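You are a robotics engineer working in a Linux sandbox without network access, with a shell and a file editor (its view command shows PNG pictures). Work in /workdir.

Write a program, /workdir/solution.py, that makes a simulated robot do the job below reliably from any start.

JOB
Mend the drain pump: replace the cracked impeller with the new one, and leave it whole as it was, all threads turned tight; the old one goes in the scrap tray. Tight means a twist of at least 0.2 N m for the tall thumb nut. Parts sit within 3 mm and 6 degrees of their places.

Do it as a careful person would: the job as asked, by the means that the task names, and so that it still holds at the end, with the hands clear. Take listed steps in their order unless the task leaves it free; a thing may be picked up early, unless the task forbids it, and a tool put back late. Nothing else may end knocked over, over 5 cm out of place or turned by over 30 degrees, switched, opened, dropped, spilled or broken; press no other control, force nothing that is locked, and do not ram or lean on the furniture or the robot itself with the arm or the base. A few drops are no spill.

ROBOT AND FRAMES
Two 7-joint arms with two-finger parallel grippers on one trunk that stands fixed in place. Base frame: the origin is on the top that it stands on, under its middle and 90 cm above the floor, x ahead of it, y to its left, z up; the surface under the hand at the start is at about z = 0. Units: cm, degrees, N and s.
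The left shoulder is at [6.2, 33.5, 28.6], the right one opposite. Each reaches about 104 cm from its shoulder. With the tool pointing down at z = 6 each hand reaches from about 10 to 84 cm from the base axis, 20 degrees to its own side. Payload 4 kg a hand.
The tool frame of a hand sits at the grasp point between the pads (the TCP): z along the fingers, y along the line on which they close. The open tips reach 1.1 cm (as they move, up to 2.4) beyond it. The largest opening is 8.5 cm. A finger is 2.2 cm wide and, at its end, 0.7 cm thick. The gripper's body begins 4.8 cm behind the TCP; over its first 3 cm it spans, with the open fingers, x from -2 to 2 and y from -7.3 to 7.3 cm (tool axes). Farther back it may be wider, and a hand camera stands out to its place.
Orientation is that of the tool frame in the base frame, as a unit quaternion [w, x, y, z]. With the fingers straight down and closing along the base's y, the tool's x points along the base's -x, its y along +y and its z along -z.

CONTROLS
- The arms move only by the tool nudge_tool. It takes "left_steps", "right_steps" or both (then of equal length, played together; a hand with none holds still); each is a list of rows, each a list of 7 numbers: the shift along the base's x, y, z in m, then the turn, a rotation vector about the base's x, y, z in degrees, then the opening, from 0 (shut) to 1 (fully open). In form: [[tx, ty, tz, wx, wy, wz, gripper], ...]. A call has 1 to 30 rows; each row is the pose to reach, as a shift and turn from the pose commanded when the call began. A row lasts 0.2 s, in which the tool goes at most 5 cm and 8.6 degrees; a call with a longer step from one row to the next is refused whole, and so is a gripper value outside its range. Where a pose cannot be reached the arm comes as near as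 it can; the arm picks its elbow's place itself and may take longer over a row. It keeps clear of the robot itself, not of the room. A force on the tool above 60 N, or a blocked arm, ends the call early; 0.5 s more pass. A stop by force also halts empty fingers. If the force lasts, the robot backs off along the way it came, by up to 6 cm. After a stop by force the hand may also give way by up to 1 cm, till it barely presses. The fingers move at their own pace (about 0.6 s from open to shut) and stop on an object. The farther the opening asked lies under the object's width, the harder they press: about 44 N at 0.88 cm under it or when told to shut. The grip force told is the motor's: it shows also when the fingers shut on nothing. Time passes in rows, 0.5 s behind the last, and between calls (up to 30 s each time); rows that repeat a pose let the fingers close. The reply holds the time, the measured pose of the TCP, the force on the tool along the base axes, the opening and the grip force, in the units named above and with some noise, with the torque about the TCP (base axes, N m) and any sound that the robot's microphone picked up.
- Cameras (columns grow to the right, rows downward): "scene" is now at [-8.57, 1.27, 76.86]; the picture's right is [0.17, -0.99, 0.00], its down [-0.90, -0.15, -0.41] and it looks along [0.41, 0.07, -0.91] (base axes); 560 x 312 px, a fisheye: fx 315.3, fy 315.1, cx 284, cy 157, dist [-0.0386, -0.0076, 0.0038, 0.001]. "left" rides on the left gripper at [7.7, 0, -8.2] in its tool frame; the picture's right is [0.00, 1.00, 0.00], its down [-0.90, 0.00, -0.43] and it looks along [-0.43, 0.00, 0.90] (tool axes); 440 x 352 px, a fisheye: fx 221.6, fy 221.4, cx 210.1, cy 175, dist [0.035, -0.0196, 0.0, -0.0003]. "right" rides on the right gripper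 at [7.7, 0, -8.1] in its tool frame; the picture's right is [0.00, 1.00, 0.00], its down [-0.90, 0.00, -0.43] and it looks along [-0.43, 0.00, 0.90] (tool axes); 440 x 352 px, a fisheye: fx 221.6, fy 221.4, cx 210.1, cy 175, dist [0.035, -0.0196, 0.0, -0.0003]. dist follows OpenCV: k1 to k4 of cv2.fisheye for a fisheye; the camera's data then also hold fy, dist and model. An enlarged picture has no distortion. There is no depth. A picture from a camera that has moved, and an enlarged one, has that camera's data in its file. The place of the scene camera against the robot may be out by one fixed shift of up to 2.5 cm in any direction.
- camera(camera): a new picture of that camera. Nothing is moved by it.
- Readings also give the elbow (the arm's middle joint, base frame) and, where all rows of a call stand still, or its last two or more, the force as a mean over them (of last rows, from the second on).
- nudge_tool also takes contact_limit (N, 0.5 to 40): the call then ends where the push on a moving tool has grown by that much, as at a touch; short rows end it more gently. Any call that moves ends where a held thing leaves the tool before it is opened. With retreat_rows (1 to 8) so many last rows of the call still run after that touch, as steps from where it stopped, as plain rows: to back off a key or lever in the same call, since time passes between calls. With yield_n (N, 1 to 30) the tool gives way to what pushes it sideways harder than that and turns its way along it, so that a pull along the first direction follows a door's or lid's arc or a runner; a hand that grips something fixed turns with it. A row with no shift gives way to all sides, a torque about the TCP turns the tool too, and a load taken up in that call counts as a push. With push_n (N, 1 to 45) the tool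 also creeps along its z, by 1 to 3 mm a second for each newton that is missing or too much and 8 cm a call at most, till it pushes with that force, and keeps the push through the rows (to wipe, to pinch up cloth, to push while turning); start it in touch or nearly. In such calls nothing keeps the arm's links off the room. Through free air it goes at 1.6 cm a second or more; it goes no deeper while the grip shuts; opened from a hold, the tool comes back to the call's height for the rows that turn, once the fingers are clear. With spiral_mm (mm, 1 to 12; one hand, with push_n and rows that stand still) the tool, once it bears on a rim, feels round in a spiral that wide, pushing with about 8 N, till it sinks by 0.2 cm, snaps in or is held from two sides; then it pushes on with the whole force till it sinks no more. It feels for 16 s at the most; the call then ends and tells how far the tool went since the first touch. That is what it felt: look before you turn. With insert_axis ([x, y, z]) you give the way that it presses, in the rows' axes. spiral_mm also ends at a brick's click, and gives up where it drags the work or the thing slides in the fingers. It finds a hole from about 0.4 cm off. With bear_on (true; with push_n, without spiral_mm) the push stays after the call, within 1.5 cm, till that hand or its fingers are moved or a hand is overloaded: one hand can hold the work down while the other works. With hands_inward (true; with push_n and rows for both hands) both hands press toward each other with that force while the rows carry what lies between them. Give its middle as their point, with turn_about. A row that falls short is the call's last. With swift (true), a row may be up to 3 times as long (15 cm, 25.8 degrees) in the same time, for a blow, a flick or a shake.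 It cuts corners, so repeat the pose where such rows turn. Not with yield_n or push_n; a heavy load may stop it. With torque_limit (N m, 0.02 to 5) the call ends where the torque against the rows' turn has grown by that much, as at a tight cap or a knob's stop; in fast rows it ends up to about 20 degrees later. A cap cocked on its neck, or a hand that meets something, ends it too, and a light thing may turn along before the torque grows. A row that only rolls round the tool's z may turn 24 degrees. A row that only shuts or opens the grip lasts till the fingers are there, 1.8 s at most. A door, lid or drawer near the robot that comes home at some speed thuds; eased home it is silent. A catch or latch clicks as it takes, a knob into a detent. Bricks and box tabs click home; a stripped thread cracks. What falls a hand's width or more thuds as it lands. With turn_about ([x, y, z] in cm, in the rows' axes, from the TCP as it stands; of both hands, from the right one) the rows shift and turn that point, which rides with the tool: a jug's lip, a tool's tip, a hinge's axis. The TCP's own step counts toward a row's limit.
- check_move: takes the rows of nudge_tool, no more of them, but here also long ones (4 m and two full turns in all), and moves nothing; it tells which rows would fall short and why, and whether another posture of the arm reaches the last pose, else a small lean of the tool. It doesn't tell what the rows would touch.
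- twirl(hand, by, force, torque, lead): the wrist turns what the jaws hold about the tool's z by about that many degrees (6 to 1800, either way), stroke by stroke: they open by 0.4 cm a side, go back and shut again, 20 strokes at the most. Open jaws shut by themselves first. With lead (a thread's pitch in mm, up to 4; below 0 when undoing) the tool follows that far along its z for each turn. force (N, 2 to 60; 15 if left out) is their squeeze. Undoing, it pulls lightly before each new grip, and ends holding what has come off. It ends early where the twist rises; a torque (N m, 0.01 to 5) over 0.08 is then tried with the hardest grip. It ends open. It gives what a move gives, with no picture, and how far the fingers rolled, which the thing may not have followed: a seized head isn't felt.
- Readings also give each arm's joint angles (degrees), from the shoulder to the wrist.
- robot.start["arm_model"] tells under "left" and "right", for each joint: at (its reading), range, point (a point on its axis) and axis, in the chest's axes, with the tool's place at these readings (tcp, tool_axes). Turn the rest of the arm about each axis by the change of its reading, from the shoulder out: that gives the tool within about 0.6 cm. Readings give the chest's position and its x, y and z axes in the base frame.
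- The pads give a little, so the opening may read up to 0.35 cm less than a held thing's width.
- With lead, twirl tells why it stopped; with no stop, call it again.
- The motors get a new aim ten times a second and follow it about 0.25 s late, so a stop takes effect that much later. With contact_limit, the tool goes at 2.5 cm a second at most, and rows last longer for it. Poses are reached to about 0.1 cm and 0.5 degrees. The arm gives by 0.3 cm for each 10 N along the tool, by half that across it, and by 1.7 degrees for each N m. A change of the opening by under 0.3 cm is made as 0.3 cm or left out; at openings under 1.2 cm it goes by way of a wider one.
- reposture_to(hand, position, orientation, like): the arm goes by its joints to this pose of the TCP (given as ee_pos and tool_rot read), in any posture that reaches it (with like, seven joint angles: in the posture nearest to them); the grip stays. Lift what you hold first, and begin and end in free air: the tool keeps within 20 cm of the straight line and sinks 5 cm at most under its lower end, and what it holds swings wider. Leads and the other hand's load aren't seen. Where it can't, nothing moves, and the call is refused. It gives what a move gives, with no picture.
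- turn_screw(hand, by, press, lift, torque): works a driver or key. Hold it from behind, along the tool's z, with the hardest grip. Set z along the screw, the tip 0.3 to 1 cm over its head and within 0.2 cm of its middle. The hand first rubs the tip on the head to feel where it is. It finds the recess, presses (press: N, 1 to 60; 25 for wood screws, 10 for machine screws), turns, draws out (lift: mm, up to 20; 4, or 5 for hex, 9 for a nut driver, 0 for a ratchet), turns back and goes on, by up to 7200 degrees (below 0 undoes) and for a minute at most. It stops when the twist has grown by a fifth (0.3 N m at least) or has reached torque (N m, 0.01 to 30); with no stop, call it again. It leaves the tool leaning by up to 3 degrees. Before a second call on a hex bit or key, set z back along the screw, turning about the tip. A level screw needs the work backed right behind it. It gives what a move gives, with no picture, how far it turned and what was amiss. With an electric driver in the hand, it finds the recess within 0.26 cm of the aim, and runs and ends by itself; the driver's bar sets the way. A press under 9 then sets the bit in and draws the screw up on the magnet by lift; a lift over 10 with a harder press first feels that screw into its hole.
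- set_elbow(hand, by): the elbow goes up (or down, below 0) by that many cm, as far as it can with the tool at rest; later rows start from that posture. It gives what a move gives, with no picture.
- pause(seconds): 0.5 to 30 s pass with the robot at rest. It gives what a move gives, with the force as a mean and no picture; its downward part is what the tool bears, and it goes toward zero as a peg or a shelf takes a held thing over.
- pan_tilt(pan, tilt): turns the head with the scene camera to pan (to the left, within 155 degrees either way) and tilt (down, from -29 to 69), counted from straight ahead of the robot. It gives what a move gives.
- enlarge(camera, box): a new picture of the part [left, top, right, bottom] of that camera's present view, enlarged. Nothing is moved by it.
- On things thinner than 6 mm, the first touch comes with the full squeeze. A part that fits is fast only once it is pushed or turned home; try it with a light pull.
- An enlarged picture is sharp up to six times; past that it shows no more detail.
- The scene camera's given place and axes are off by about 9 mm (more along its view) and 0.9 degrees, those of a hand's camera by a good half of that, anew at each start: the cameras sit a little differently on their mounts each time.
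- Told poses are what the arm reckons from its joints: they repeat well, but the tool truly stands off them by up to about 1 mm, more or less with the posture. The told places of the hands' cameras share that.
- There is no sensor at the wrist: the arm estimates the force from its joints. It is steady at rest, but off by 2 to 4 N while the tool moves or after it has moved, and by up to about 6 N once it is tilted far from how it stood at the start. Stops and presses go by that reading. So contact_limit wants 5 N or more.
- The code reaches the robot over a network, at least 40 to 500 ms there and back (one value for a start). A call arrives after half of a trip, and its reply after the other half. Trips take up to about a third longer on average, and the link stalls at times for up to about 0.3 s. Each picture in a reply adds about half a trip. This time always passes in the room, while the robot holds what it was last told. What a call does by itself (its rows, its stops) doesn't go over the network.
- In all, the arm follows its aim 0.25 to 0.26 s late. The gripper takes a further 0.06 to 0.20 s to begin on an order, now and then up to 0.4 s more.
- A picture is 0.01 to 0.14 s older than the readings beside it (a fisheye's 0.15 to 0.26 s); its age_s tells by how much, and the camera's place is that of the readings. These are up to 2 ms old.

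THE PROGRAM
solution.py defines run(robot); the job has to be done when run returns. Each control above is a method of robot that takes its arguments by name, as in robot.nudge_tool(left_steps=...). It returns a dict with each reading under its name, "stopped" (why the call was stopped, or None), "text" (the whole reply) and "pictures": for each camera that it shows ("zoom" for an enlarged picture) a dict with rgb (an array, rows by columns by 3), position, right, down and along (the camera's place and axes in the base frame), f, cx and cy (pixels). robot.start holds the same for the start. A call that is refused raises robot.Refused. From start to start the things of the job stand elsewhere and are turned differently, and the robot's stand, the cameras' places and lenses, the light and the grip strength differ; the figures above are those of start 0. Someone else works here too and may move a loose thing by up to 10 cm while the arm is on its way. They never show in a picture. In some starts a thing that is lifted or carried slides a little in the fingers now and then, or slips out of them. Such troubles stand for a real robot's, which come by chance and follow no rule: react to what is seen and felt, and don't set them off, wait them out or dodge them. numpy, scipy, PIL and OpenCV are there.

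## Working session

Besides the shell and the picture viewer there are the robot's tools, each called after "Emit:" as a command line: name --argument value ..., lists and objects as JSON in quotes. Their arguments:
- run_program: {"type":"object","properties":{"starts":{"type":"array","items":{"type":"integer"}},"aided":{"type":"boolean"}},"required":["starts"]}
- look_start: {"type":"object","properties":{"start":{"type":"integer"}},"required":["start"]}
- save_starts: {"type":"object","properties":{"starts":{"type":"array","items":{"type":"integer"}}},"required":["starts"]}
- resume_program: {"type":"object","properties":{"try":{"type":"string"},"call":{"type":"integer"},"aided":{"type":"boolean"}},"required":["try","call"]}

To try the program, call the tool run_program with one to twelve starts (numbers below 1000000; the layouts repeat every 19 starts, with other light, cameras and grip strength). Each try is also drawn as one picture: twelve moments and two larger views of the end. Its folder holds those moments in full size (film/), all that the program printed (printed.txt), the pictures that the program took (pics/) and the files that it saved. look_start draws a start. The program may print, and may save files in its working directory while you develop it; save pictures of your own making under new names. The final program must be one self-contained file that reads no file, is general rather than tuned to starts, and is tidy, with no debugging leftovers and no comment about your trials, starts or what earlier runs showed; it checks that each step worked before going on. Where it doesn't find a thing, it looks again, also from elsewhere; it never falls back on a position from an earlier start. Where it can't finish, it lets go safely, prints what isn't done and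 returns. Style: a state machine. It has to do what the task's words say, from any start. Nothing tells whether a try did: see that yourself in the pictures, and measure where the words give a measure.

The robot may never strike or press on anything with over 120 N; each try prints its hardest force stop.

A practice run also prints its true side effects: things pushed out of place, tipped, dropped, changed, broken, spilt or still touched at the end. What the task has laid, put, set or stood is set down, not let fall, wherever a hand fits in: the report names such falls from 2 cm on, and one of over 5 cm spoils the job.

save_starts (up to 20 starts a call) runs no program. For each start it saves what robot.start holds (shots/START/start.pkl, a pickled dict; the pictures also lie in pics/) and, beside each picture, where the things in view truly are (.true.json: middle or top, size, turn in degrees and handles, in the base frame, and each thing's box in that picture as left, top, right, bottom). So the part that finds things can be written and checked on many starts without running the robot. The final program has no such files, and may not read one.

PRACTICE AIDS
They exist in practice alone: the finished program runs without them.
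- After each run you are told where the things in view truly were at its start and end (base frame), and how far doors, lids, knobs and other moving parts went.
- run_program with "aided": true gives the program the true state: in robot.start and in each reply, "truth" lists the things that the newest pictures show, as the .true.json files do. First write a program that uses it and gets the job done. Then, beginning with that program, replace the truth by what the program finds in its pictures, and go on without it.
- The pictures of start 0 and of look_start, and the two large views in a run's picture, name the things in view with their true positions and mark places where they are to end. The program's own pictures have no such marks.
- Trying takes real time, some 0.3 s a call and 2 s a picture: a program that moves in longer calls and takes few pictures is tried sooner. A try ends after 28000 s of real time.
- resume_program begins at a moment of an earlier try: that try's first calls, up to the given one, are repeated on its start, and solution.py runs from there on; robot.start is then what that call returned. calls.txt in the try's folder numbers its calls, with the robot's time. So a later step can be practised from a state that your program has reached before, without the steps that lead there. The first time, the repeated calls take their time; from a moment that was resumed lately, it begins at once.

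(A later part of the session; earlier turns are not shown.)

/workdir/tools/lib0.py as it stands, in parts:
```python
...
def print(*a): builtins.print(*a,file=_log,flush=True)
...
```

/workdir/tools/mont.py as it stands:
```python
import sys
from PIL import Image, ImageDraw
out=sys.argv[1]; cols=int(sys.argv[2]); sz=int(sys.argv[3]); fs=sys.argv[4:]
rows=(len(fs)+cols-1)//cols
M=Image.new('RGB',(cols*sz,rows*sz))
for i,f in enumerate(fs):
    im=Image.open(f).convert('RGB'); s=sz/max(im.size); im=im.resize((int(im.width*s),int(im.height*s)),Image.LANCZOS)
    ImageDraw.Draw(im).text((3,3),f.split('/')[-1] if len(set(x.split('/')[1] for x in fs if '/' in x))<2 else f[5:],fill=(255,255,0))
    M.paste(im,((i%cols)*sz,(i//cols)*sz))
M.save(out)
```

```bash
cd /workdir; cat > tools/lg.py <<'E'
import sys,re
for l in open(sys.argv[1]):
    l=l.rstrip(); l=re.sub(r' J \[.*?\]','',l); l=l.replace('stop None','').replace('tall thumb ',''); l=re.sub(r' rv \[.*?\]','',l); l=re.sub(r'  +',' ',l)
    print(l[:200])
E
python3 tools/lg.py runs/007_start0/log.txt | awk '/^ [a-z]/{printf "%s |", $0; next}{printf "\n%s", $0}' | cut -c1-260
```

```text
nut0_above
pull 5 0.00 t 74.7 p [33.9, 11.06, 13.91] F [0.9, 0.3, -6.3] T [-0.01, 0.04, 0.1] w 2.49 43.9 
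pull 6 0.33 t 87.9 p [33.91, 11.02, 14.26] F [1.5, -1.3, -2.0] T [0.18, 0.27, 0.03] w 2.49 44.1 
nut0_held0 nut [33.9, 10.9, 16.6] 53.0 0 | nut [26.2, 15.9, 9.9] -90.0 0 | nut [26.2, 6.1, 9.9] -90.0 0 |
nut0_held1 nut [36.5, -5.0, 5.6] -6.0 0 | nut [26.2, 15.9, 9.9] -90.0 0 | nut [26.2, 6.1, 9.9] -90.0 0 |
setdown exp 6.60 t 96.5 p [36.5, -4.94, 6.64] F [1.7, -1.3, -0.9] T [0.09, 0.38, 0.05] w 2.49 43.9 stop stopped in row 7 (right hand): the force on the tool changed by as much as was asked; the comman
 > stopped in row 7 (right hand): the force on the tool changed by as much as was asked; the commanded pose now lies on the row's line, as far along as the tool got
opened t 98.6 p [36.52, -5.06, 6.62] F [1.0, -0.8, -1.7] T [0.1, 0.25, 0.03] w 4.03 0.0 
nut0_parked pump motor [28.5, 11.0, 5.4] -90.0 0 | nut [36.5, -5.1, 3.2] -6.0 0 | nut [26.2, 15.9, 9.9] -90.0 0 | nut [26.2, 6.1, 9.9] -90.0 0 |
nut1_above
pull 5 0.00 t 178.2 p [26.18, 15.89, 13.84] F [0.4, 1.5, -7.1] T [0.15, 0.22, 0.11] w 2.49 43.6 
pull 6 0.33 t 191.8 p [26.21, 15.89, 14.23] F [-0.8, -1.4, -1.1] T [0.11, -0.27, -0.06] w 2.49 44.0 
nut1_held0 nut [36.5, -5.1, 3.2] -6.0 0 | nut [26.2, 15.8, 16.6] 54.0 0 | nut [26.3, 6.1, 9.9] -90.0 0 |
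nut1_held1 nut [36.5, -5.1, 3.2] -6.0 0 | nut [28.5, -5.1, 5.6] -5.0 0 | nut [26.3, 6.1, 9.9] -90.0 0 |
setdown exp 6.60 t 200.4 p [28.51, -5.01, 6.6] F [-0.9, -1.7, 0.5] T [0.34, -0.01, 0.15] w 2.49 43.4 stop stopped in row 7 (right hand): the force on the tool changed by as much as was asked; the comm
 > stopped in row 7 (right hand): the force on the tool changed by as much as was asked; the commanded pose now lies on the row's line, as far along as the tool got
opened t 202.3 p [28.5, -5.0, 6.61] F [-0.6, -1.1, -1.5] T [0.25, -0.16, 0.14] w 4.03 0.1 
nut1_parked pump motor [28.5, 11.0, 5.4] -90.0 0 | nut [36.5, -5.1, 3.2] -6.0 0 | nut [28.5, -5.0, 3.2] -5.0 0 | nut [26.3, 6.1, 9.9] -90.0 0 |
nut2_above
pull 5 0.00 t 275.3 p [26.26, 6.18, 13.94] F [1.2, 2.6, -6.3] T [0.28, -0.11, 0.06] w 2.49 43.7 
pull 6 0.32 t 288.7 p [26.22, 6.14, 14.25] F [0.6, -0.8, -1.9] T [0.07, 0.28, 0.0] w 2.49 43.9 
nut2_held0 nut [36.5, -5.2, 3.2] -6.0 0 | nut [28.5, -5.0, 3.2] -5.0 0 | nut [26.2, 5.9, 16.6] 51.0 0 |
nut2_held1 nut [36.5, -5.2, 3.2] -6.0 0 | nut [28.5, -5.0, 3.2] -5.0 0 | nut [20.5, -5.1, 5.5] -7.0 0 |
setdown exp 6.60 t 296.7 p [20.51, -5.06, 6.63] F [-0.5, -1.9, -0.5] T [0.27, 0.11, 0.08] w 2.49 44.0 stop stopped in row 7 (right hand): the force on the tool changed by as much as was asked; the com
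 > stopped in row 7 (right hand): the force on the tool changed by as much as was asked; the commanded pose now lies on the row's line, as far along as the tool got
opened t 298.8 p [20.51, -4.94, 6.62] F [0.1, -1.6, -1.0] T [0.25, 0.1, 0.09] w 4.0 0.0 
nut2_parked pump motor [28.5, 11.0, 5.4] -90.0 0 | nut [36.5, -5.2, 3.2] -6.0 0 | nut [28.5, -5.0, 3.2] -5.0 0 | nut [20.5, -5.0, 3.2] -7.0 0 |
hous_above
housing t 305.6 p [28.5, 11.03, 13.99] F [0.1, -0.9, 0.2] T [0.12, 0.04, 0.12] w 2.99 43.9 
hous_grasp pump housing [28.6, 11.0, 10.4] -90.0 0 |
lift t 307.2 p [28.5, 11.11, 15.99] F [0.5, -1.7, -3.9] T [0.23, 0.18, -0.05] w 2.99 43.8 
hous_held0 pump motor [28.5, 11.0, 5.4] -90.0 0 | pump housing [28.6, 11.0, 17.5] -90.0 0 | shaft cap [28.5, 11.0, 9.9] -90.0 0 |
hous_held1 pump housing [37.0, -16.0, 6.4] -84.0 1 |
setdown exp 7.80 t 314.8 p [36.99, -15.93, 7.82] F [0.3, -0.9, -0.1] T [0.04, 0.14, 0.04] w 2.96 43.7 stop stopped in row 6 (right hand): the force on the tool changed by as much as was asked; the com
 > stopped in row 6 (right hand): the force on the tool changed by as much as was asked; the commanded pose now lies on the row's line, as far along as the tool got
opened t 316.7 p [36.98, -16.03, 7.85] F [-0.3, -1.4, -1.5] T [0.19, -0.07, 0.03] w 4.44 0.0 
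hous_parked pump housing [37.1, -16.1, 4.2] -84.0 0 |
cap_above0
cap_above1
cap t 332.4 p [28.56, 11.01, 11.77] F [0.7, 0.6, -0.5] T [0.32, 0.07, -0.01] w 1.59 43.6 
cap_grasp shaft cap [28.5, 11.0, 9.9] -90.0 0 |
cap pull t 333.6 p [28.56, 11.01, 11.77] F [1.2, 1.1, -6.1] T [0.36, 0.04, -0.01] w 1.59 43.5  pump motor [28.5, 11.0, 5.4] -90.0 0 | shaft cap [28.5, 11.0, 9.9] -90.0 0 | cracked impeller [28.5, 11.0, 8.2] -90.0 0 |
cap pull t 334.5 p [28.56, 10.95, 12.4] F [1.0, -1.5, -2.0] T [0.23, 0.27, 0.08] w 1.59 43.9 
 > heard: pop pump motor [28.5, 11.0, 5.4] -90.0 0 | shaft cap [28.5, 10.9, 10.5] -90.0 0 | cracked impeller [28.5, 11.0, 8.2] -90.0 0 |
cap pull t 335.4 p [28.55, 10.95, 12.7] F [0.0, -1.9, -2.1] T [0.23, 0.13, -0.02] w 1.59 44.2  pump motor [28.5, 11.0, 5.4] -90.0 0 | shaft cap [28.5, 10.9, 10.8] -90.0 0 | cracked impeller [28.5, 11.0, 8.2] -90.0 0 |
cap pull t 336.5 p [28.56, 10.95, 12.99] F [-0.1, -1.5, -1.9] T [0.19, 0.18, 0.01] w 1.59 44.2  pump motor [28.5, 11.0, 5.4] -90.0 0 | shaft cap [28.5, 10.9, 11.1] -90.0 0 | cracked impeller [28.5, 11.0, 8.2] -90.0 0 |
cap pull t 337.4 p [28.56, 10.93, 13.29] F [-0.1, -1.4, -2.6] T [0.1, 0.1, 0.02] w 1.59 44.2  pump motor [28.5, 11.0, 5.4] -90.0 0 | shaft cap [28.5, 10.9, 11.4] -90.0 0 | cracked impeller [28.5, 11.0, 8.2] -90.0 0 |
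cap pull t 338.4 p [28.54, 10.95, 13.59] F [0.5, -1.9, -1.6] T [0.18, 0.14, -0.08] w 1.59 43.6  pump motor [28.5, 11.0, 5.4] -90.0 0 | shaft cap [28.5, 10.9, 11.7] -90.0 0 | cracked impeller [28.5, 11.0, 8.2] -90.0 0 |
cap_held0 pump motor [28.5, 11.0, 5.4] -90.0 0 | shaft cap [28.4, 10.9, 16.2] -90.0 0 | cracked impeller [28.5, 11.0, 8.2] -90.0 0 |
cap_held1 shaft cap [19.5, -13.1, 4.2] -90.0 0 |
setdown exp 3.55 t 346.2 p [19.52, -13.02, 3.52] F [0.0, -1.5, -0.7] T [0.28, 0.1, 0.07] w 1.59 43.9 stop stopped in row 7 (right hand): the force on the tool changed by as much as was asked; the comm
 > stopped in row 7 (right hand): the force on the tool changed by as much as was asked; the commanded pose now lies on the row's line, as far along as the tool got
opened t 348.1 p [19.51, -13.0, 3.53] F [1.4, -2.0, -1.4] T [0.38, 0.28, 0.07] w 3.16 0.1 
cap_parked shaft cap [19.5, -13.0, 1.7] -89.0 0 |
old_above
old t 356.1 p [28.49, 10.97, 9.83] F [0.6, -2.3, -1.0] T [0.34, 0.02, 0.08] w 4.67 43.5 
old_grasp cracked impeller [28.6, 10.9, 8.2] -90.0 1 |
old pull t 357.2 p [28.48, 10.96, 10.25] F [-0.1, -1.2, -1.8] T [0.19, -0.15, -0.08] w 4.67 43.1  pump motor [28.5, 11.0, 5.4] -90.0 0 | cracked impeller [28.6, 10.9, 8.6] -90.0 1 |
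old pull t 358.2 p [28.48, 10.95, 10.66] F [1.2, -1.2, -2.4] T [0.24, 0.1, -0.04] w 4.67 43.9  pump motor [28.5, 11.0, 5.4] -90.0 0 | cracked impeller [28.6, 10.9, 9.0] -90.0 1 |
old pull t 359.1 p [28.47, 10.97, 11.08] F [-0.5, -2.1, -3.2] T [0.28, -0.1, -0.09] w 4.67 43.9  pump motor [28.5, 11.0, 5.4] -90.0 0 | cracked impeller [28.5, 10.9, 9.5] -90.0 1 |
old pull t 360.1 p [28.5, 11.03, 11.46] F [0.1, -1.7, -2.4] T [0.3, 0.01, -0.07] w 4.67 43.7  pump motor [28.5, 11.0, 5.4] -90.0 0 | cracked impeller [28.6, 11.0, 9.8] -90.0 1 |
old_held0 pump motor [28.5, 11.0, 5.4] -90.0 0 | cracked impeller [28.6, 10.9, 15.4] -90.0 1 |
tray t 364.1 p [23.52, 29.94, 9.02] F [0.2, -1.3, -1.3] T [0.12, -0.1, 0.03] w 4.67 44.4 
setdown exp 3.85 t 366.9 p [23.52, 30.0, 4.14] F [1.0, -0.7, -0.8] T [-0.12, 0.27, -0.03] w 4.67 44.2 stop stopped in row 6 (right hand): the force on the tool changed by as much as was asked; the com
 > stopped in row 6 (right hand): the force on the tool changed by as much as was asked; the commanded pose now lies on the row's line, as far along as the tool got
opened t 368.8 p [23.53, 30.01, 4.13] F [1.1, -0.6, -1.3] T [-0.09, 0.26, -0.03] w 5.77 0.0 
old_tray cracked impeller [23.6, 30.0, 2.2] -90.0 0 | scrap None -90.0 None | scrap tray [23.5, 30.0, 2.3] -90.0 0 |
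bare0
bare1
new_above new impeller [26.5, -20.0, 1.8] -90.0 0 |
new t 386.2 p [26.42, -20.02, 3.44] F [0.4, -1.4, -0.7] T [0.18, 0.14, 0.0] w 4.67 44.1 
new_grasp new impeller [26.5, -20.1, 1.8] -90.0 0 |
new_held0 new impeller [26.6, -20.1, 6.4] -90.0 0 |
new_held1 pump motor [28.5, 11.0, 5.4] -90.0 0 | new impeller [28.6, 10.9, 10.5] -90.0 0 |
align [-0.1 0.1 -0. ]
new in exp 9.85 t 397.5 p [28.4, 11.07, 10.87] F [-0.7, -1.7, -2.8] T [0.06, -0.22, 0.12] w 4.67 43.9 stop stopped in row 16 (right hand): the force on the tool changed by as much as was asked; the co
 > stopped in row 16 (right hand): the force on the tool changed by as much as was asked; the commanded pose now lies on the row's line, as far along as the tool got
new_in pump motor [28.5, 11.0, 5.4] -90.0 0 | new impeller [28.5, 11.0, 8.2] -90.0 0 |
new_on pump motor [28.5, 11.0, 5.4] -90.0 0 | new impeller [28.5, 11.0, 8.2] -90.0 0 |
cap_parked2 shaft cap [19.5, -13.0, 1.7] -89.0 0 |
cap t 408.1 p [19.47, -13.01, 3.54] F [1.1, -0.4, -1.4] T [-0.02, 0.19, 0.03] w 1.59 43.4 
cap_held2 pump motor [28.5, 11.0, 5.4] -90.0 0 | shaft cap [28.5, 10.9, 11.3] -89.0 0 |
align [ 0. 0.1 -0. ]
cap touch exp 11.75 t 416.7 p [28.46, 11.06, 11.85] F [0.8, -2.5, -0.3] T [0.07, 0.06, 0.03] w 1.59 43.1 stop stopped in row 9 (right hand): the force on the tool changed by as much as was asked; the 
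 > stopped in row 9 (right hand): the force on the tool changed by as much as was asked; the commanded pose now lies on the row's line, as far along as the tool got shaft cap [28.5, 11.0, 10.0] -89.0 0 |
cap push t 417.6 p [28.47, 11.07, 11.84] F [-0.6, -3.5, 2.1] T [0.08, 0.0, -0.05] w 1.59 44.1  shaft cap [28.5, 11.0, 10.0] -89.0 0 |
cap push t 418.6 p [28.47, 11.07, 11.82] F [-1.5, -4.5, 6.1] T [0.08, -0.06, -0.03] w 1.59 44.0  shaft cap [28.5, 11.0, 10.0] -89.0 0 |
cap push t 419.6 p [28.48, 11.01, 11.76] F [-0.3, -6.7, 9.4] T [0.02, 0.22, -0.06] w 1.59 43.7 
 > heard: snap shaft cap [28.5, 11.0, 9.9] -89.0 0 |
cap push t 420.5 p [28.48, 11.02, 11.76] F [-0.8, -7.9, 13.0] T [-0.01, 0.22, -0.06] w 1.59 43.7  shaft cap [28.5, 11.0, 9.9] -89.0 0 |
cap push t 421.4 p [28.47, 11.02, 11.76] F [-1.3, -9.0, 16.9] T [-0.05, 0.23, -0.06] w 1.59 43.9  shaft cap [28.5, 11.0, 9.9] -89.0 0 |
cap push t 422.4 p [28.47, 11.02, 11.76] F [-1.9, -10.6, 21.2] T [-0.03, 0.23, -0.06] w 1.59 43.5  shaft cap [28.5, 11.0, 9.9] -88.0 0 |
cap push t 423.3 p [28.47, 11.03, 11.75] F [-2.5, -12.0, 24.8] T [-0.04, 0.23, -0.06] w 1.59 44.0  shaft cap [28.5, 11.0, 9.9] -88.0 0 |
cap_on pump motor [28.5, 11.0, 5.4] -90.0 0 | new impeller [28.5, 11.0, 8.2] -90.0 0 | shaft cap [28.5, 11.0, 9.9] -88.0 0 |
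hous_parked2 pump housing [37.1, -16.0, 4.2] -84.0 0 |
hous_held2 pump motor [28.5, 11.0, 5.4] -90.0 0 | pump housing [28.6, 10.9, 14.9] -84.0 0 |
align [-0.03 0.1 -0. ]
hous_held3 pump housing [28.7, 11.1, 12.4] -83.0 0 |
hous in exp 14.0 t 443.7 p [28.61, 11.15, 15.95] F [-0.8, -2.8, -0.8] T [0.3, -0.08, 0.02] w 2.96 43.7 stop stopped in row 3 (right hand): the force on the tool changed by as much as was asked; the co
 > stopped in row 3 (right hand): the force on the tool changed by as much as was asked; the commanded pose now lies on the row's line, as far along as the tool got
hous_in pump housing [28.7, 11.1, 12.4] -83.0 0 |
hous_on pump motor [28.5, 11.0, 5.4] -90.0 0 | pump housing [28.6, 11.0, 12.4] -83.0 0 |
nut_parked2 nut [36.5, -5.1, 3.2] -6.0 0 | nut [28.5, -5.0, 3.2] -5.0 0 | nut [20.5, -5.0, 3.2] -7.0 0 |
nut_held2 pump motor [28.5, 11.0, 5.4] -90.0 0 | nut [36.5, -5.1, 3.2] -6.0 0 | nut [26.1, 15.9, 11.9] 54.0 1 | nut [20.5, -5.0, 3.2] -7.0 0 |
align [ 0.1 0. -0. ]
nut touch t 463.4 p [26.18, 15.86, 13.89] F [0.4, -0.5, -1.7] T [0.0, 0.08, 0.11] w 2.49 44.2 stop stopped in row 13 (right hand): the force on the tool changed by as much as was asked; the commanded 
 > stopped in row 13 (right hand): the force on the tool changed by as much as was asked; the commanded pose now lies on the row's line, as far along as the tool got
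nut_touch nut [36.5, -5.1, 3.2] -6.0 0 | nut [26.2, 15.9, 10.5] 53.0 0 | nut [20.5, -5.0, 3.2] -7.0 0 |
in 0 t 469.7 p [26.22, 15.81, 13.76] F [0.4, -3.4, -2.5] T [0.12, 0.05, -0.02] w 2.49 43.6  pump motor [28.5, 11.0, 5.4] -90.0 0 | nut [36.5, -5.1, 3.2] -6.0 0 | nut [26.2, 15.9, 10.4] 84.0 0 | nut [20.5, -5.0, 3.2] -7.0 0 |
pull 0 0.00 t 470.8 p [26.22, 15.81, 13.76] F [1.9, -3.4, -11.9] T [0.11, 0.03, -0.03] w 2.49 43.2 
in 1 t 478.3 p [26.2, 15.92, 13.75] F [1.5, -0.6, -1.6] T [0.23, 0.27, 0.05] w 2.49 43.3 stop stopped in row 3 (right hand): the torque grew by the amount asked; the commanded pose is now the measured
 > stopped in row 3 (right hand): the torque grew by the amount asked; the commanded pose is now the measured one pump motor [28.5, 11.0, 5.4] -90.0 0 | nut [36.5, -5.1, 3.2] -6.0 0 | nut [26.2, 15.9, 10.4] 69.0 0 | nut [20.5, -5.0, 3.2] -7.0 0 |
nut_tight nut [36.5, -5.1, 3.2] -6.0 0 | nut [26.2, 15.9, 10.4] 69.0 0 | nut [20.5, -5.0, 3.2] -7.0 0 |
```

```bash
cd /workdir; cat > tools/lg.py <<'E'
import sys,re
out=''
for l in open(sys.argv[1]):
    l=l.rstrip()
    if l.startswith('    > stopped in'): continue
    l=re.sub(r' J \[.*?\]','',l); l=l.replace('stop None','').replace('tall thumb ',''); l=re.sub(r' rv \[.*?\]','',l); l=re.sub(r' T \[.*?\]','',l);l=re.sub(r' t [\d.]+','',l)
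    l=re.sub(r'stop stopped in row \d+ \(right hand\): the (\w+).*',r'STOP \1',l)
    sub=l.startswith('    ')
    l=re.sub(r'  +',' ',l).replace(', ',' ').replace('pump ','').replace('.0 ',' ')
    out+=(' |' if sub else '\n')+l[:150]
print(out)
E
for s in 3 10; do echo "=== $s"; python3 tools/lg.py runs/007_start$s/log.txt | grep -v "^nut._\(above\|held0\|parked\)\|^opened\|^pull 5\|^old pull" | sed 's/| motor[^|]*//' | cut -c1-170; done;  python3 tools/lg.py runs/007_start17/log.txt | grep "^cap\|^new\|held1" | sed 's/| motor[^|]*//' | cut -c1-130
```

```text
=== 3

pull 6 0.34 p [38.97 10.87 14.12] F [0.7 -3 -0.1] w 2.43 43.4 
nut0_held1 | nut [41.5 -4.8 5.8] -11 1 | nut [31.4 15.9 9.9] -89 0 | nut [31.5 6.1 9.9] -89 0
setdown exp 6.60 p [41.52 -5 6.44] F [-0.6 -0.7 1.2] w 2.43 42.9 STOP force
pull 6 0.25 p [31.21 15.8 14.12] F [1.6 -1.6 -1.6] w 2.48 42.6 
nut1_held1 | nut [41.6 -4.8 3.2] -10 0 | nut [33.4 -4.8 5.8] -7 0 | nut [31.4 6.1 9.9] -89 0
setdown exp 6.60 p [33.5 -4.95 6.43] F [-1.5 -1 0.7] w 2.48 42.8 STOP force
pull 6 0.23 p [31.09 5.96 14.16] F [-2.6 -3.7 -3.3] w 2.48 43 
nut2_held1 | nut [41.6 -4.7 3.2] -10 0 | nut [33.4 -4.8 3.2] -7 0 | nut [25.4 -5 5.8] -18 0
setdown exp 6.60 p [25.5 -4.99 6.42] F [-0.3 0.1 0.9] w 2.43 42.5 STOP force
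hous_above
housing p [33.47 10.93 14.03] F [-0.6 -1.2 0.4] w 3 43 
hous_grasp | housing [33.4 11 10.4] -91 0
lift p [33.54 10.91 15.96] F [-2 -0.8 -1.6] w 3 43.1 
hous_held0 | housing [33.4 11.1 17.3] -91 0
hous_held1 | housing [42 -15.9 6.3] -91 0
setdown exp 7.80 p [41.99 -15.99 7.83] F [-1.6 -1.8 0.2] w 3 43.2 STOP force
hous_parked | housing [42 -15.8 4.2] -91 0
cap_above0
cap_above1
cap p [33.54 10.8 11.73] F [-1.9 -3.6 0.3] w 1.59 42.7 
cap_grasp | shaft cap [33.4 10.9 9.9] -91 0
cap pull p [33.54 10.81 11.73] F [-0.8 -3.5 -5.0] w 1.59 42.4  | shaft cap [33.4 10.9 9.9] -91 0 | cracked impeller [33.3 10.9 8.2] -91 0
cap pull p [33.52 10.89 12.3] F [0.9 -4.3 -2.2] w 1.59 42.8  | > heard: pop | shaft cap [33.4 11 10.5] -91 0 | cracked impeller [33.3 10.9 8.2] -91 0
cap pull p [33.53 10.99 12.65] F [1.2 -2.5 -1.3] w 1.59 42.5  | shaft cap [33.4 11.1 10.8] -91 0 | cracked impeller [33.3 10.9 8.2] -91 0
cap pull p [33.52 10.91 12.9] F [0.4 -1.1 -2.2] w 1.59 42.2  | shaft cap [33.4 11.1 11.1] -91 0 | cracked impeller [33.3 10.9 8.2] -91 0
cap pull p [33.54 10.91 13.23] F [0 -1.1 -1.2] w 1.59 42.8  | shaft cap [33.4 11.1 11.4] -91 0 | cracked impeller [33.3 10.9 8.2] -91 0
cap pull p [33.53 10.96 13.56] F [1 0 -2.3] w 1.59 42.8  | shaft cap [33.4 11.1 11.7] -91 0 | cracked impeller [33.3 10.9 8.2] -91 0
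cap_held0 | shaft cap [33.3 11.1 16.2] -91 0 | cracked impeller [33.3 10.9 8.2] -91 0
cap_held1 | shaft cap [24.3 -12.9 4.1] -91 0
setdown exp 3.55 p [24.46 -13.02 3.55] F [0.3 -1.5 0.8] w 1.59 42.2 STOP force
cap_parked | shaft cap [24.4 -12.9 1.7] -90 0
old_above
old p [33.54 10.84 9.89] F [-1 -0.4 1.1] w 4.72 42.6 
old_grasp | cracked impeller [33.4 11 8.2] -92 0
old_held0 | cracked impeller [33.4 11.1 15.3] -92 1
tray p [28.53 29.99 9.01] F [0.4 -1.1 0.4] w 4.72 42.7 
setdown exp 3.85 p [28.56 30.01 3.91] F [-0.2 0 -0.3] w 4.72 43.4 STOP force
old_tray | cracked impeller [28.3 30.1 2.2] -93 0 | scrap None -90 None | scrap tray [28.4 30 2.3] -90 0
bare0
bare1
new_above | new impeller [31.4 -20 1.8] -90 0
new p [31.37 -20.01 3.46] F [-0.6 -1 0.4] w 4.67 42.5 
new_grasp | new impeller [31.4 -19.8 1.8] -90 0
new_held0 | new impeller [31.4 -19.9 6.3] -90 0
new_held1 | new impeller [33.5 11.1 11.6] -90 0
align [ 0. -0.1 -0. ]
new in exp 9.85 p [33.42 10.83 9.82] F [-1.7 -1.3 0.7] w 4.67 42.6 STOP force
new_in | new impeller [33.4 11 8.2] -90 0
new_on | new impeller [33.4 11 8.2] -90 0
cap_parked2 | shaft cap [24.4 -12.9 1.7] -90 0
cap p [24.43 -12.89 3.55] F [0.1 -0.2 -1.6] w 1.59 42.7 
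cap_held2 | shaft cap [33.6 11.2 11.5] -90 0
align [-0.1 -0.2 -0. ]
cap touch exp 11.75 p [33.42 10.85 12.21] F [-1.2 0.7 -1.1] w 1.59 42.7 STOP force | shaft cap [33.4 11 10.5] -90 0
cap push p [33.44 10.81 12.06] F [0 -0.4 -0.1] w 1.59 43.1  | shaft cap [33.5 10.9 10.4] -90 0
cap push p [33.39 10.78 11.83] F [-0.8 -0.2 -0.3] w 1.59 42.4  | shaft cap [33.4 10.9 10.1] -90 0
cap push p [33.43 10.82 11.7] F [-4 -2.3 0.3] w 1.59 43.6  | shaft cap [33.5 11 10.0] -90 0
cap push p [33.42 10.82 11.68] F [-4.9 -2.8 4.4] w 1.59 42.9  | shaft cap [33.4 11 10.0] -90 0
cap push p [33.41 10.83 11.68] F [-4.1 -3.8 6.1] w 1.59 42.6  | shaft cap [33.4 11 10.0] -90 0
cap push p [33.36 10.79 11.6] F [-4.1 -6.1 8.2] w 1.59 42.7  | > heard: snap | shaft cap [33.4 10.9 9.9] -90 0
cap push p [33.36 10.79 11.6] F [-4.7 -8.5 13.6] w 1.59 43.2  | shaft cap [33.4 10.9 9.9] -90 0
cap_on | new impeller [33.4 11 8.2] -90 0 | shaft cap [33.4 10.9 9.9] -90 0
hous_parked2 | housing [42 -15.8 4.2] -91 0
hous_held2 | housing [34 -16 4.2] -93 0
align [-0.43 27. -0. ]
hous_held3 | housing [34 -16 4.2] -93 0
hous in exp 14 p [33.14 32.09 13.59] F [-1.3 -2.3 0.2] w 0.76 0 
hous_in | housing [34 -16 4.2] -93 0
hous_on | housing [34 -16 4.2] -93 0
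nut_parked2 | nut [41.6 -4.7 3.2] -10 0 | nut [33.4 -4.8 3.2] -7 0 | nut [25.4 -4.9 3.2] -17 0
nut_held2 | nut [41.6 -4.7 3.2] -10 0 | nut [33.4 -4.8 3.2] -7 0 | nut [25.4 -4.9 3.2] -17 0
align [-2.2 20.7 -0. ]
nut touch p [29.05 30.72 13.25] F [-1.6 -1.1 0.6] w 1.27 0.1 
nut_touch | nut [41.6 -4.7 3.2] -10 0 | nut [33.4 -4.8 3.2] -7 0 | nut [25.4 -4.9 3.2] -17 0
in 0 p [29.12 24.84 13.14] F [-0.6 -1.6 0.1] w 1.27 0  | nut [41.6 -4.7 3.2] -10 0 | nut [33.4 -4.8 3.2] -7 0 | nut [25.4 -4.9 3.2] -17 0
pull 0 0.34 p [29.14 24.82 13.48] F [-0.1 -1.4 -2.0] w 1.27 0 
in 1 p [29.1 24.83 12.98] F [-1.3 -0.1 -1.8] w 1.27 0.1  | nut [41.6 -4.7 3.2] -10 0 | nut [33.4 -4.8 3.2] -7 0 | nut [25.4 -4.9 3.2] -17 0
pull 1 0.45 p [29.11 24.79 13.43] F [0 -1 0.2] w 1.27 0.1 
in 2 p [29.11 24.82 12.94] F [-1.2 -0.4 -0.1] w 1.27 0  | nut [41.6 -4.7 3.2] -10 0 | nut [33.4 -4.8 3.2] -7 0 | nut [25.4 -4.9 3.2] -17 0
pull 2 0.35 p [29.15 24.77 13.29] F [0 -0.3 -2.4] w 1.27 0 
in 3 p [29.15 24.86 12.79] F [0 -0.5 0.4] w 1.27 0.1  | nut [41.6 -4.7 3.2] -10 0 | nut [33.4 -4.8 3.2] -7 0 | nut [25.4 -4.9 3.2] -17 0
pull 3 0.43 p [29.14 24.84 13.22] F [-1.2 -0.5 -0.8] w 1.27 0.1 
in 4 p [29.08 24.9 12.71] F [-1 0 -1.0] w 1.27 0.1  | nut [41.6 -4.7 3.2] -10 0 | nut [33.4 -4.8 3.2] -7 0 | nut [25.4 -4.9 3.2] -17 0
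pull 4 0.45 p [29.16 24.84 13.16] F [-0.3 -1 -0.2] w 1.27 0 
in 5 p [29.03 24.85 12.63] F [0.8 -1 -0.3] w 1.27 0  | nut [41.6 -4.7 3.2] -10 0 | nut [33.4 -4.8 3.2] -7 0 | nut [25.4 -4.9 3.2] -17 0
in 6 p [29.1 24.84 12.53] F [0.6 -1.4 -1.3] w 1.27 0.1  | nut [41.6 -4.7 3.2] -10 0 | nut [33.4 -4.8 3.2] -7 0 | nut [25.4 -4.9 3.2] -17 0
pull 6 0.41 p [29.11 24.83 12.94] F [-0.1 0.7 -2.5] w 1.27 0 
in 7 p [29.06 24.82 12.44] F [-0.9 -1.4 0.3] w 1.27 0.1  | nut [41.6 -4.7 3.2] -10 0 | nut [33.4 -4.8 3.2] -7 0 | nut [25.4 -4.9 3.2] -17 0
pull 7 0.39 p [29.17 24.81 12.83] F [-1.3 -0.1 -1.6] w 1.27 0 
in 8 p [29.07 24.82 12.42] F [-0.8 -0.3 -0.3] w 1.27 0.1  | nut [41.6 -4.7 3.2] -10 0 | nut [33.4 -4.8 3.2] -7 0 | nut [25.4 -4.9 3.2] -17 0
pull 8 0.38 p [29.09 24.83 12.8] F [-0.9 -0.1 -1.3] w 1.27 0 
nut_tight | nut [41.6 -4.7 3.2] -10 0 | nut [33.4 -4.8 3.2] -7 0 | nut [25.4 -4.9 3.2] -17 0
=== 10

pull 6 0.40 p [37.6 16.35 14.25] F [1.1 -0.1 -0.2] w 2.48 47.5 
nut0_held1 | nut [40.1 0.5 5.7] -7 0 | nut [29.9 21.4 9.9] -90 0 | nut [29.9 11.6 9.9] -90 0
setdown exp 6.60 p [40.21 0.52 6.56] F [1.2 0.3 2.2] w 2.48 48.1 STOP force
pull 6 0.37 p [29.91 21.39 14.24] F [0.8 0.4 -0.5] w 2.48 47.6 
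nut1_held1 | nut [40.2 0.5 3.2] -7 0 | nut [32.2 0.4 5.6] -8 0 | nut [29.9 11.6 9.9] -90 0
setdown exp 6.60 p [32.25 0.53 6.58] F [1.5 0.1 0.8] w 2.48 47.9 STOP force
pull 6 0.30 p [29.8 11.54 14.23] F [1 -0.1 -0.6] w 2.48 47.3 
nut2_held1 | nut [40.2 0.5 3.2] -7 0 | nut [32.1 0.4 3.2] -8 0 | nut [24.1 0.4 5.6] -8 0
setdown exp 6.60 p [24.13 0.5 6.63] F [1.2 -1.2 1.8] w 2.48 47.7 STOP force
hous_above
housing p [32.2 16.46 14.0] F [1.4 -1.1 1.4] w 2.99 47.8 
hous_grasp | housing [32.2 16.4 10.4] -90 0
lift p [32.24 16.45 15.98] F [1 -0.2 0.1] w 2.99 47.5 
hous_held0 | housing [32.1 16.5 17.4] -90 0
hous_held1 | housing [40.6 -10.6 6.4] -90 0
setdown exp 7.80 p [40.78 -10.52 7.8] F [1.5 -0.1 1.8] w 2.99 48.2 STOP force
hous_parked | housing [40.6 -10.5 4.2] -91 0
cap_above0
cap_above1
cap p [32.19 16.47 11.75] F [0.9 1.4 0.7] w 1.6 47.6 
cap_grasp | shaft cap [32.1 16.4 9.9] -91 0
cap pull p [32.19 16.47 11.75] F [1.6 3 -6.8] w 1.6 47.8  | shaft cap [32.1 16.4 9.9] -91 0 | cracked impeller [32.1 16.4 8.2] -90 0
cap pull p [32.14 16.5 12.35] F [1.3 0.5 0.7] w 1.6 47.9  | > heard: pop | shaft cap [32.1 16.5 10.5] -91 0 | cracked impeller [32.1 16.4 8.2] -90 0
cap pull p [32.14 16.5 12.65] F [1.7 0.6 -0.7] w 1.6 47.6  | shaft cap [32.1 16.5 10.8] -91 0 | cracked impeller [32.1 16.4 8.2] -90 0
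cap pull p [32.14 16.49 12.94] F [2 0.3 0.0] w 1.6 47.8  | shaft cap [32.1 16.5 11.1] -91 0 | cracked impeller [32.1 16.4 8.2] -90 0
cap pull p [32.15 16.52 13.23] F [1.3 -0.3 -0.7] w 1.6 47.4  | shaft cap [32.1 16.5 11.4] -91 0 | cracked impeller [32.1 16.4 8.2] -90 0
cap pull p [32.14 16.48 13.52] F [1.7 -0.4 -1.2] w 1.6 47.8  | shaft cap [32.1 16.5 11.7] -91 0 | cracked impeller [32.1 16.4 8.2] -90 0
cap_held0 | shaft cap [32.1 16.5 16.1] -91 0 | cracked impeller [32.1 16.4 8.2] -90 0
cap_held1 | shaft cap [23 -7.6 8.7] -112 1
setdown exp 3.55 p [23.17 -7.49 3.23] F [1.3 0.9 3.9] w 1.16 42.6 
cap_parked | shaft cap [23 -6.8 1.7] -118 0
old_above
old p [32.13 16.5 9.82] F [0.6 -0.6 1.6] w 4.73 48.2 
old_grasp | cracked impeller [32.1 16.5 8.2] -91 1
old_held0 | cracked impeller [32.1 16.5 15.4] -90 1
tray p [27.37 34.62 8.88] F [2 -0.6 2.5] w 4.73 48.3 
setdown exp 3.85 p [27.39 34.62 3.83] F [0.2 -0.1 1.9] w 4.73 47.8 STOP force
old_tray | cracked impeller [27.2 35.5 2.2] -90 0 | scrap None -91 None | scrap tray [27.3 35.5 2.3] -91 0
bare0
bare1
new_above | new impeller [29.8 -14.5 1.8] -91 0
new p [29.83 -15.01 3.02] F [1.4 -0.4 3.6] w 4.79 47.8 STOP force | > stops so far: 1 the hardest at 60 N
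new_grasp | new impeller [29.9 -15 1.8] -91 0
new_held0 | new impeller [29.8 -14.5 6.8] -90 1
new_held1 | new impeller [32.2 16.5 12.0] -90 0
align [ 0. 0. -0.]
new in exp 9.85 p [32.12 16.5 9.48] F [-0.5 -1.1 2.3] w 4.79 48.2  | > stops so far: 1 the hardest at 60 N
new_in | new impeller [32.2 16.5 8.3] -90 0
new_on | new impeller [32.2 16.5 8.2] -90 0
cap_parked2 | shaft cap [23 -6.8 1.7] -118 0
cap p [22.97 -6.78 3.54] F [1.9 0.4 1.0] w 1.56 48.2  | > stops so far: 1 the hardest at 60 N
cap_held2 | shaft cap [32.2 16.5 11.3] -117 0
align [ 0. 0. -0.]
cap touch exp 11.75 p [32.14 16.5 11.83] F [1.3 1.3 2.8] w 1.56 48.2 STOP force | > stops so far: 1 the hardest at 60 N | shaft cap [32.1 16.5 10.0] -117 0
cap push p [32.15 16.51 11.82] F [1 0.7 5.4] w 1.56 48.2  | > stops so far: 1 the hardest at 60 N | shaft cap [32.1 16.5 10.0] -117 0
cap push p [32.15 16.52 11.8] F [0.6 -0.4 8.6] w 1.56 47  | > stops so far: 1 the hardest at 60 N | shaft cap [32.1 16.5 10.0] -117 0
cap push p [32.13 16.47 11.7] F [-0.6 -1.9 10.3] w 1.56 47.3  | > heard: snap | > stops so far: 1 the hardest at 60 N | shaft cap [32.1 16.4 9.9] -117 0
cap push p [32.12 16.47 11.7] F [-1.3 -3.8 14.0] w 1.56 48  | > stops so far: 1 the hardest at 60 N | shaft cap [32.1 16.4 9.9] -116 0
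cap push p [32.12 16.47 11.69] F [-2.9 -5.2 17.8] w 1.56 48  | > stops so far: 1 the hardest at 60 N | shaft cap [32.1 16.4 9.9] -115 0
cap push p [32.13 16.48 11.69] F [-3.3 -6.1 20.7] w 1.56 47.7  | > stops so far: 1 the hardest at 60 N | shaft cap [32.1 16.4 9.9] -114 0
cap push p [32.14 16.48 11.68] F [-2.8 -7.6 24.1] w 1.56 47.4  | > stops so far: 1 the hardest at 60 N | shaft cap [32.1 16.5 9.9] -113 0
cap_on | new impeller [32.2 16.5 8.2] -90 0 | shaft cap [32.1 16.5 9.9] -113 0
hous_parked2 | housing [40.6 -10.5 4.2] -91 0
hous_held2 | housing [32.3 16.4 14.9] -91 0
align [-0.03 0.1 -0. ]
hous_held3 | housing [32.2 16.6 12.0] -91 0
hous in exp 14 p [32.16 16.57 13.98] F [-0.3 -1.1 2.6] w 2.99 47.5 STOP force | > stops so far: 1 the hardest at 60 N
hous_in | housing [32.2 16.5 10.4] -91 0
hous_on | housing [32.2 16.5 10.4] -91 0
nut_parked2 | nut [40.2 0.5 3.2] -7 0 | nut [32.1 0.4 3.2] -8 0 | nut [24.2 0.4 3.2] -8 0
nut_held2 | nut [40.2 0.5 3.2] -7 0 | nut [30 21.4 11.9] 40 0 | nut [24.2 0.4 3.2] -8 0
align [-0.1 0. -0. ]
nut touch p [29.88 21.41 13.89] F [0.9 0.8 1.2] w 2.45 48.5 STOP force | > stops so far: 1 the hardest at 60 N
nut_touch | nut [40.2 0.5 3.2] -7 0 | nut [29.9 21.4 10.5] 40 0 | nut [24.2 0.4 3.2] -8 0
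in 0 p [29.87 21.41 13.8] F [2.4 -0.6 4.3] w 2.45 48.1  | > stops so far: 1 the hardest at 60 N | nut [40.2 0.5 3.2] -7 0 | nut [29.9 21.4 10.4] 73 0 | nut [24.2 0.4 3.2]
pull 0 0.00 p [29.87 21.41 13.8] F [3.1 1.7 -5.6] w 2.45 47.2  | > stops so far: 1 the hardest at 60 N
in 1 p [29.88 21.47 13.57] F [3.7 0.1 -0.7] w 2.41 47  | > stops so far: 1 the hardest at 60 N | nut [40.2 0.5 3.2] -7 0 | nut [29.9 21.4 10.3] 104 0 | nut [24.2 0.4 3.2]
pull 1 0.04 p [29.87 21.43 13.61] F [3.6 -0.3 -9.3] w 2.41 47.2  | > stops so far: 1 the hardest at 60 N
in 2 p [29.87 21.44 13.46] F [2 -0.5 0.8] w 2.41 47.9  | > stops so far: 1 the hardest at 60 N | nut [40.2 0.5 3.2] -7 0 | nut [29.9 21.4 10.2] 135 0 | nut [24.2 0.4 3.2]
pull 2 0.05 p [29.86 21.39 13.51] F [1.6 -1.1 -8.1] w 2.41 47.7  | > stops so far: 1 the hardest at 60 N
in 3 p [29.9 21.43 13.49] F [1.8 -0.1 1.2] w 2.41 48.2  | > stops so far: 1 the hardest at 60 N | nut [40.2 0.5 3.2] -7 0 | nut [29.9 21.4 10.1] 166 0 | nut [24.2 0.4 3.2
pull 3 0.03 p [29.88 21.39 13.52] F [1.3 -0.1 -7.3] w 2.41 47.8  | > stops so far: 1 the hardest at 60 N
in 4 p [29.86 21.5 13.28] F [5 -1.7 -0.8] w 2.45 47.7  | > stops so far: 1 the hardest at 60 N | nut [40.2 0.5 3.2] -7 0 | nut [29.9 21.4 10.0] -163 0 | nut [24.2 0.5 3.2
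pull 4 0.05 p [29.72 21.47 13.33] F [3.5 -1.9 -8.5] w 2.45 47.9  | > stops so far: 1 the hardest at 60 N
in 5 p [29.75 21.53 13.23] F [-1.2 -0.9 0.7] w 2.45 47.7  | > stops so far: 1 the hardest at 60 N | nut [40.2 0.5 3.2] -7 0 | nut [29.7 21.4 9.9] -133 0 | nut [24.2 0.5 3
in 6 p [29.79 21.49 13.14] F [2 0 1.4] w 2.41 48.1 STOP torque | > stops so far: 1 the hardest at 60 N | nut [40.2 0.5 3.2] -7 0 | nut [29.8 21.5 9.9] 20 0 | nut [24.2 0.
nut_tight | nut [40.2 0.5 3.2] -7 0 | nut [29.8 21.5 9.9] 20 0 | nut [24.2 0.5 3.2] -8 0
nut0_held1 | nut [35 -4.5 5.5] -10 0 | nut [24.8 16.4 9.9] -91 0 | nut [24.7 6.6 9.9] -91 0
nut1_held1 | nut [35.1 -4.6 3.2] -10 0 | nut [27 -4.5 5.5] -10 0 | nut [24.7 6.6 9.9] -91 0
nut2_held1 | nut [35 -4.6 3.2] -10 0 | nut [26.9 -4.6 3.2] -10 0 | nut [19 -4.5 5.5] -10 0
hous_held1 | housing [35.5 -15.5 6.4] -91 0
cap_above0
cap_above1
cap p [27.03 11.48 11.76] F [-0.7 -1.1 0.4] w 1.61 48.6 
cap_grasp | shaft cap [27 11.5 9.9] -91 0
cap pull p [27.02 11.5 12.11] F [-0.4 -1.1 0.5] w 1.61 48.8  | > heard: pop | shaft cap [27 11.5 10.2] -91 0 | cracked impeller [2
cap pull p [27.05 11.53 12.37] F [-0.4 -0.8 0.1] w 1.61 49.6  | shaft cap [27 11.5 10.5] -91 0 | cracked impeller [27 11.5 8.2] -9
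cap pull p [27.05 11.5 12.67] F [-0.7 0 1.2] w 1.61 48.6  | shaft cap [27 11.5 10.8] -91 0 | cracked impeller [27 11.5 8.2] -91 0
cap pull p [27.04 11.49 12.98] F [0.3 0.3 0.1] w 1.61 49.1  | shaft cap [27 11.5 11.1] -91 0 | cracked impeller [27 11.5 8.2] -91 
cap pull p [27.04 11.49 13.26] F [0.9 -0.5 0.0] w 1.61 48.9  | shaft cap [27 11.5 11.4] -91 0 | cracked impeller [27 11.5 8.2] -91
cap pull p [27.06 11.49 13.55] F [-0.6 0.9 0.2] w 1.61 48.8  | shaft cap [27 11.5 11.7] -91 0 | cracked impeller [27 11.5 8.2] -91
cap_held0 | shaft cap [27 11.5 16.2] -91 0 | cracked impeller [27 11.5 8.2] -91 0
cap_held1 | shaft cap [18 -12.5 4.1] -91 0
cap_parked | shaft cap [17.9 -12.5 1.7] -91 0
new_above | new impeller [24.5 -19.5 1.8] -91 0
new p [24.72 -19.34 3.03] F [-0.6 -2.3 21.0] w 4.8 48.4 
new_grasp | new impeller [24.5 -19.4 1.8] -91 0
new_held0 | new impeller [24.2 -19.5 5.6] -91 0
new_held1 | new impeller [26.7 11.4 10.9] -91 1
new in exp 9.85 p [27.25 11.54 9.43] F [-1.5 -0.1 1.0] w 4.8 49.2 STOP force
new_in | new impeller [27 11.5 8.2] -91 1
new_on | new impeller [27 11.5 8.2] -91 0
cap_parked2 | shaft cap [16.8 -18.8 1.7] -103 0
cap p [17.65 -14.73 6.26] F [-1.3 2.3 -0.5] w 0 38.8 
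cap_held2 
```

```bash
cd /workdir; cat > tools/pk.py <<'E'
import pickle,sys
for f in sys.argv[1:]:
    r=pickle.load(open(f,'rb'))
    print(f.split('/')[-2][4:],f.split('/')[-1],r['clock'],r['right_ee_pos'],r['right_tool_rot'],r['right_gripper_width'],r['right_joint angles'],r['right_elbow'])
E
python3 tools/pk.py runs/007_start3/hous_{parked,parked2,held2}.pkl runs/007_start10/cap_{held0,held1,parked}.pkl runs/007_start17/{new_above,new_grasp,cap_parked2}.pkl; R=runs/007_start; python3 tools/mont.py v/m1.png 4 380 ${R}3/hous_{parked2,held2}.png ${R}10/cap_held1.png ${R}17/cap_parked2.png ${R}0/{wide1,wide2,bare0,bare1}.png; ls ${R}3/film; sed -n '222,250p' ${R}3/calls.txt | tr '\n' ';'
```

```text
00_0s.png
01_23s.png
02_52s.png
03_76s.png
04_100s.png
05_127s.png
06_188s.png
07_242s.png
08_313s.png
09_388s.png
10_510s.png
11_607s.png
222 429.6 s nudge_tool;223 430.6 s nudge_tool;224 431.5 s nudge_tool;225 432.5 s nudge_tool;226 433.4 s nudge_tool;227 434.4 s nudge_tool;228 435.3 s nudge_tool;229 436.1 s nudge_tool;230 437.0 s nudge_tool;231 438.0 s nudge_tool;232 438.1 s enlarge;233 439.2 s nudge_tool;234 441.3 s nudge_tool;235 442.5 s nudge_tool;236 442.6 s enlarge;237 443.4 s nudge_tool;238 444.8 s nudge_tool;239 446.0 s nudge_tool;240 447.3 s nudge_tool;241 450.2 s nudge_tool;242 452.1 s nudge_tool;243 452.2 s enlarge;244 455.0 s nudge_tool;245 456.1 s nudge_tool;246 456.1 s enlarge;247 458.8 s nudge_tool;248 458.9 s enlarge;249 460.3 s nudge_tool;250 461.5 s nudge_tool;Traceback (most recent call last):
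  File "/workdir/tools/pk.py", line 4, in <module>
    print(f.split('/')[-2][4:],f.split('/')[-1],r['clock'],r['right_ee_pos'],r['right_tool_rot'],r['right_gripper_width'],r['right_joint angles'],r['right_elbow'])
                                                ~^^^^^^^^^
KeyError: 'clock'
```

View /workdir/v/m1.png

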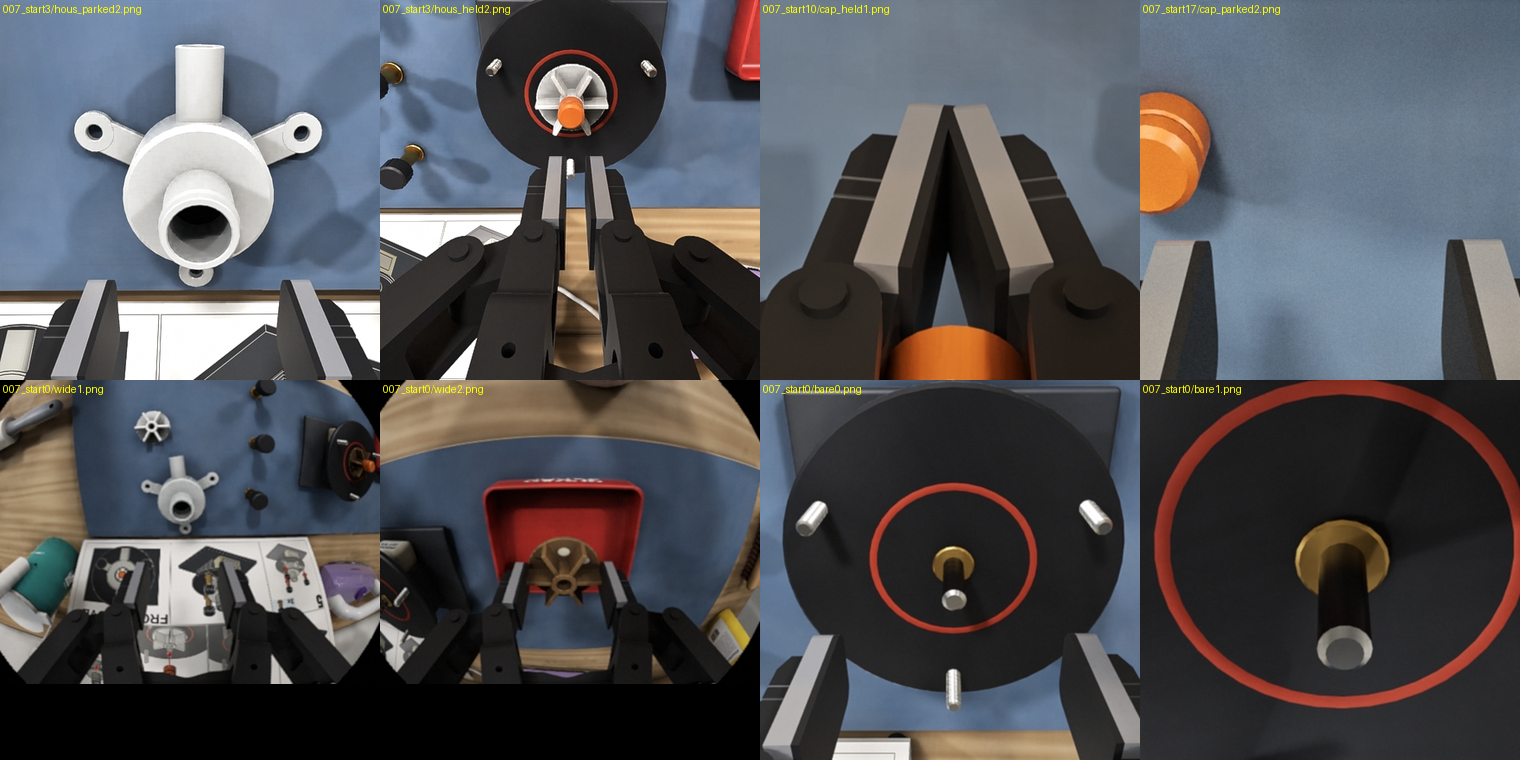

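```bash
cd /workdir; python3 tools/mont.py v/m1.png 4 380 runs/005_start*/p0.png; R=runs/007_start; python3 tools/mont.py v/m2.png 6 260 $(for s in 0 10 17; do echo ${R}$s/{nut1_held1,hous_held0,cap_above0,cap_held0,old_held0,new_held1}.png; done) ${R}0/{hous_above,hous_held3,nut_held2,nut1_parked,new_above,cap_on}.png
```

```text
(no output)
```

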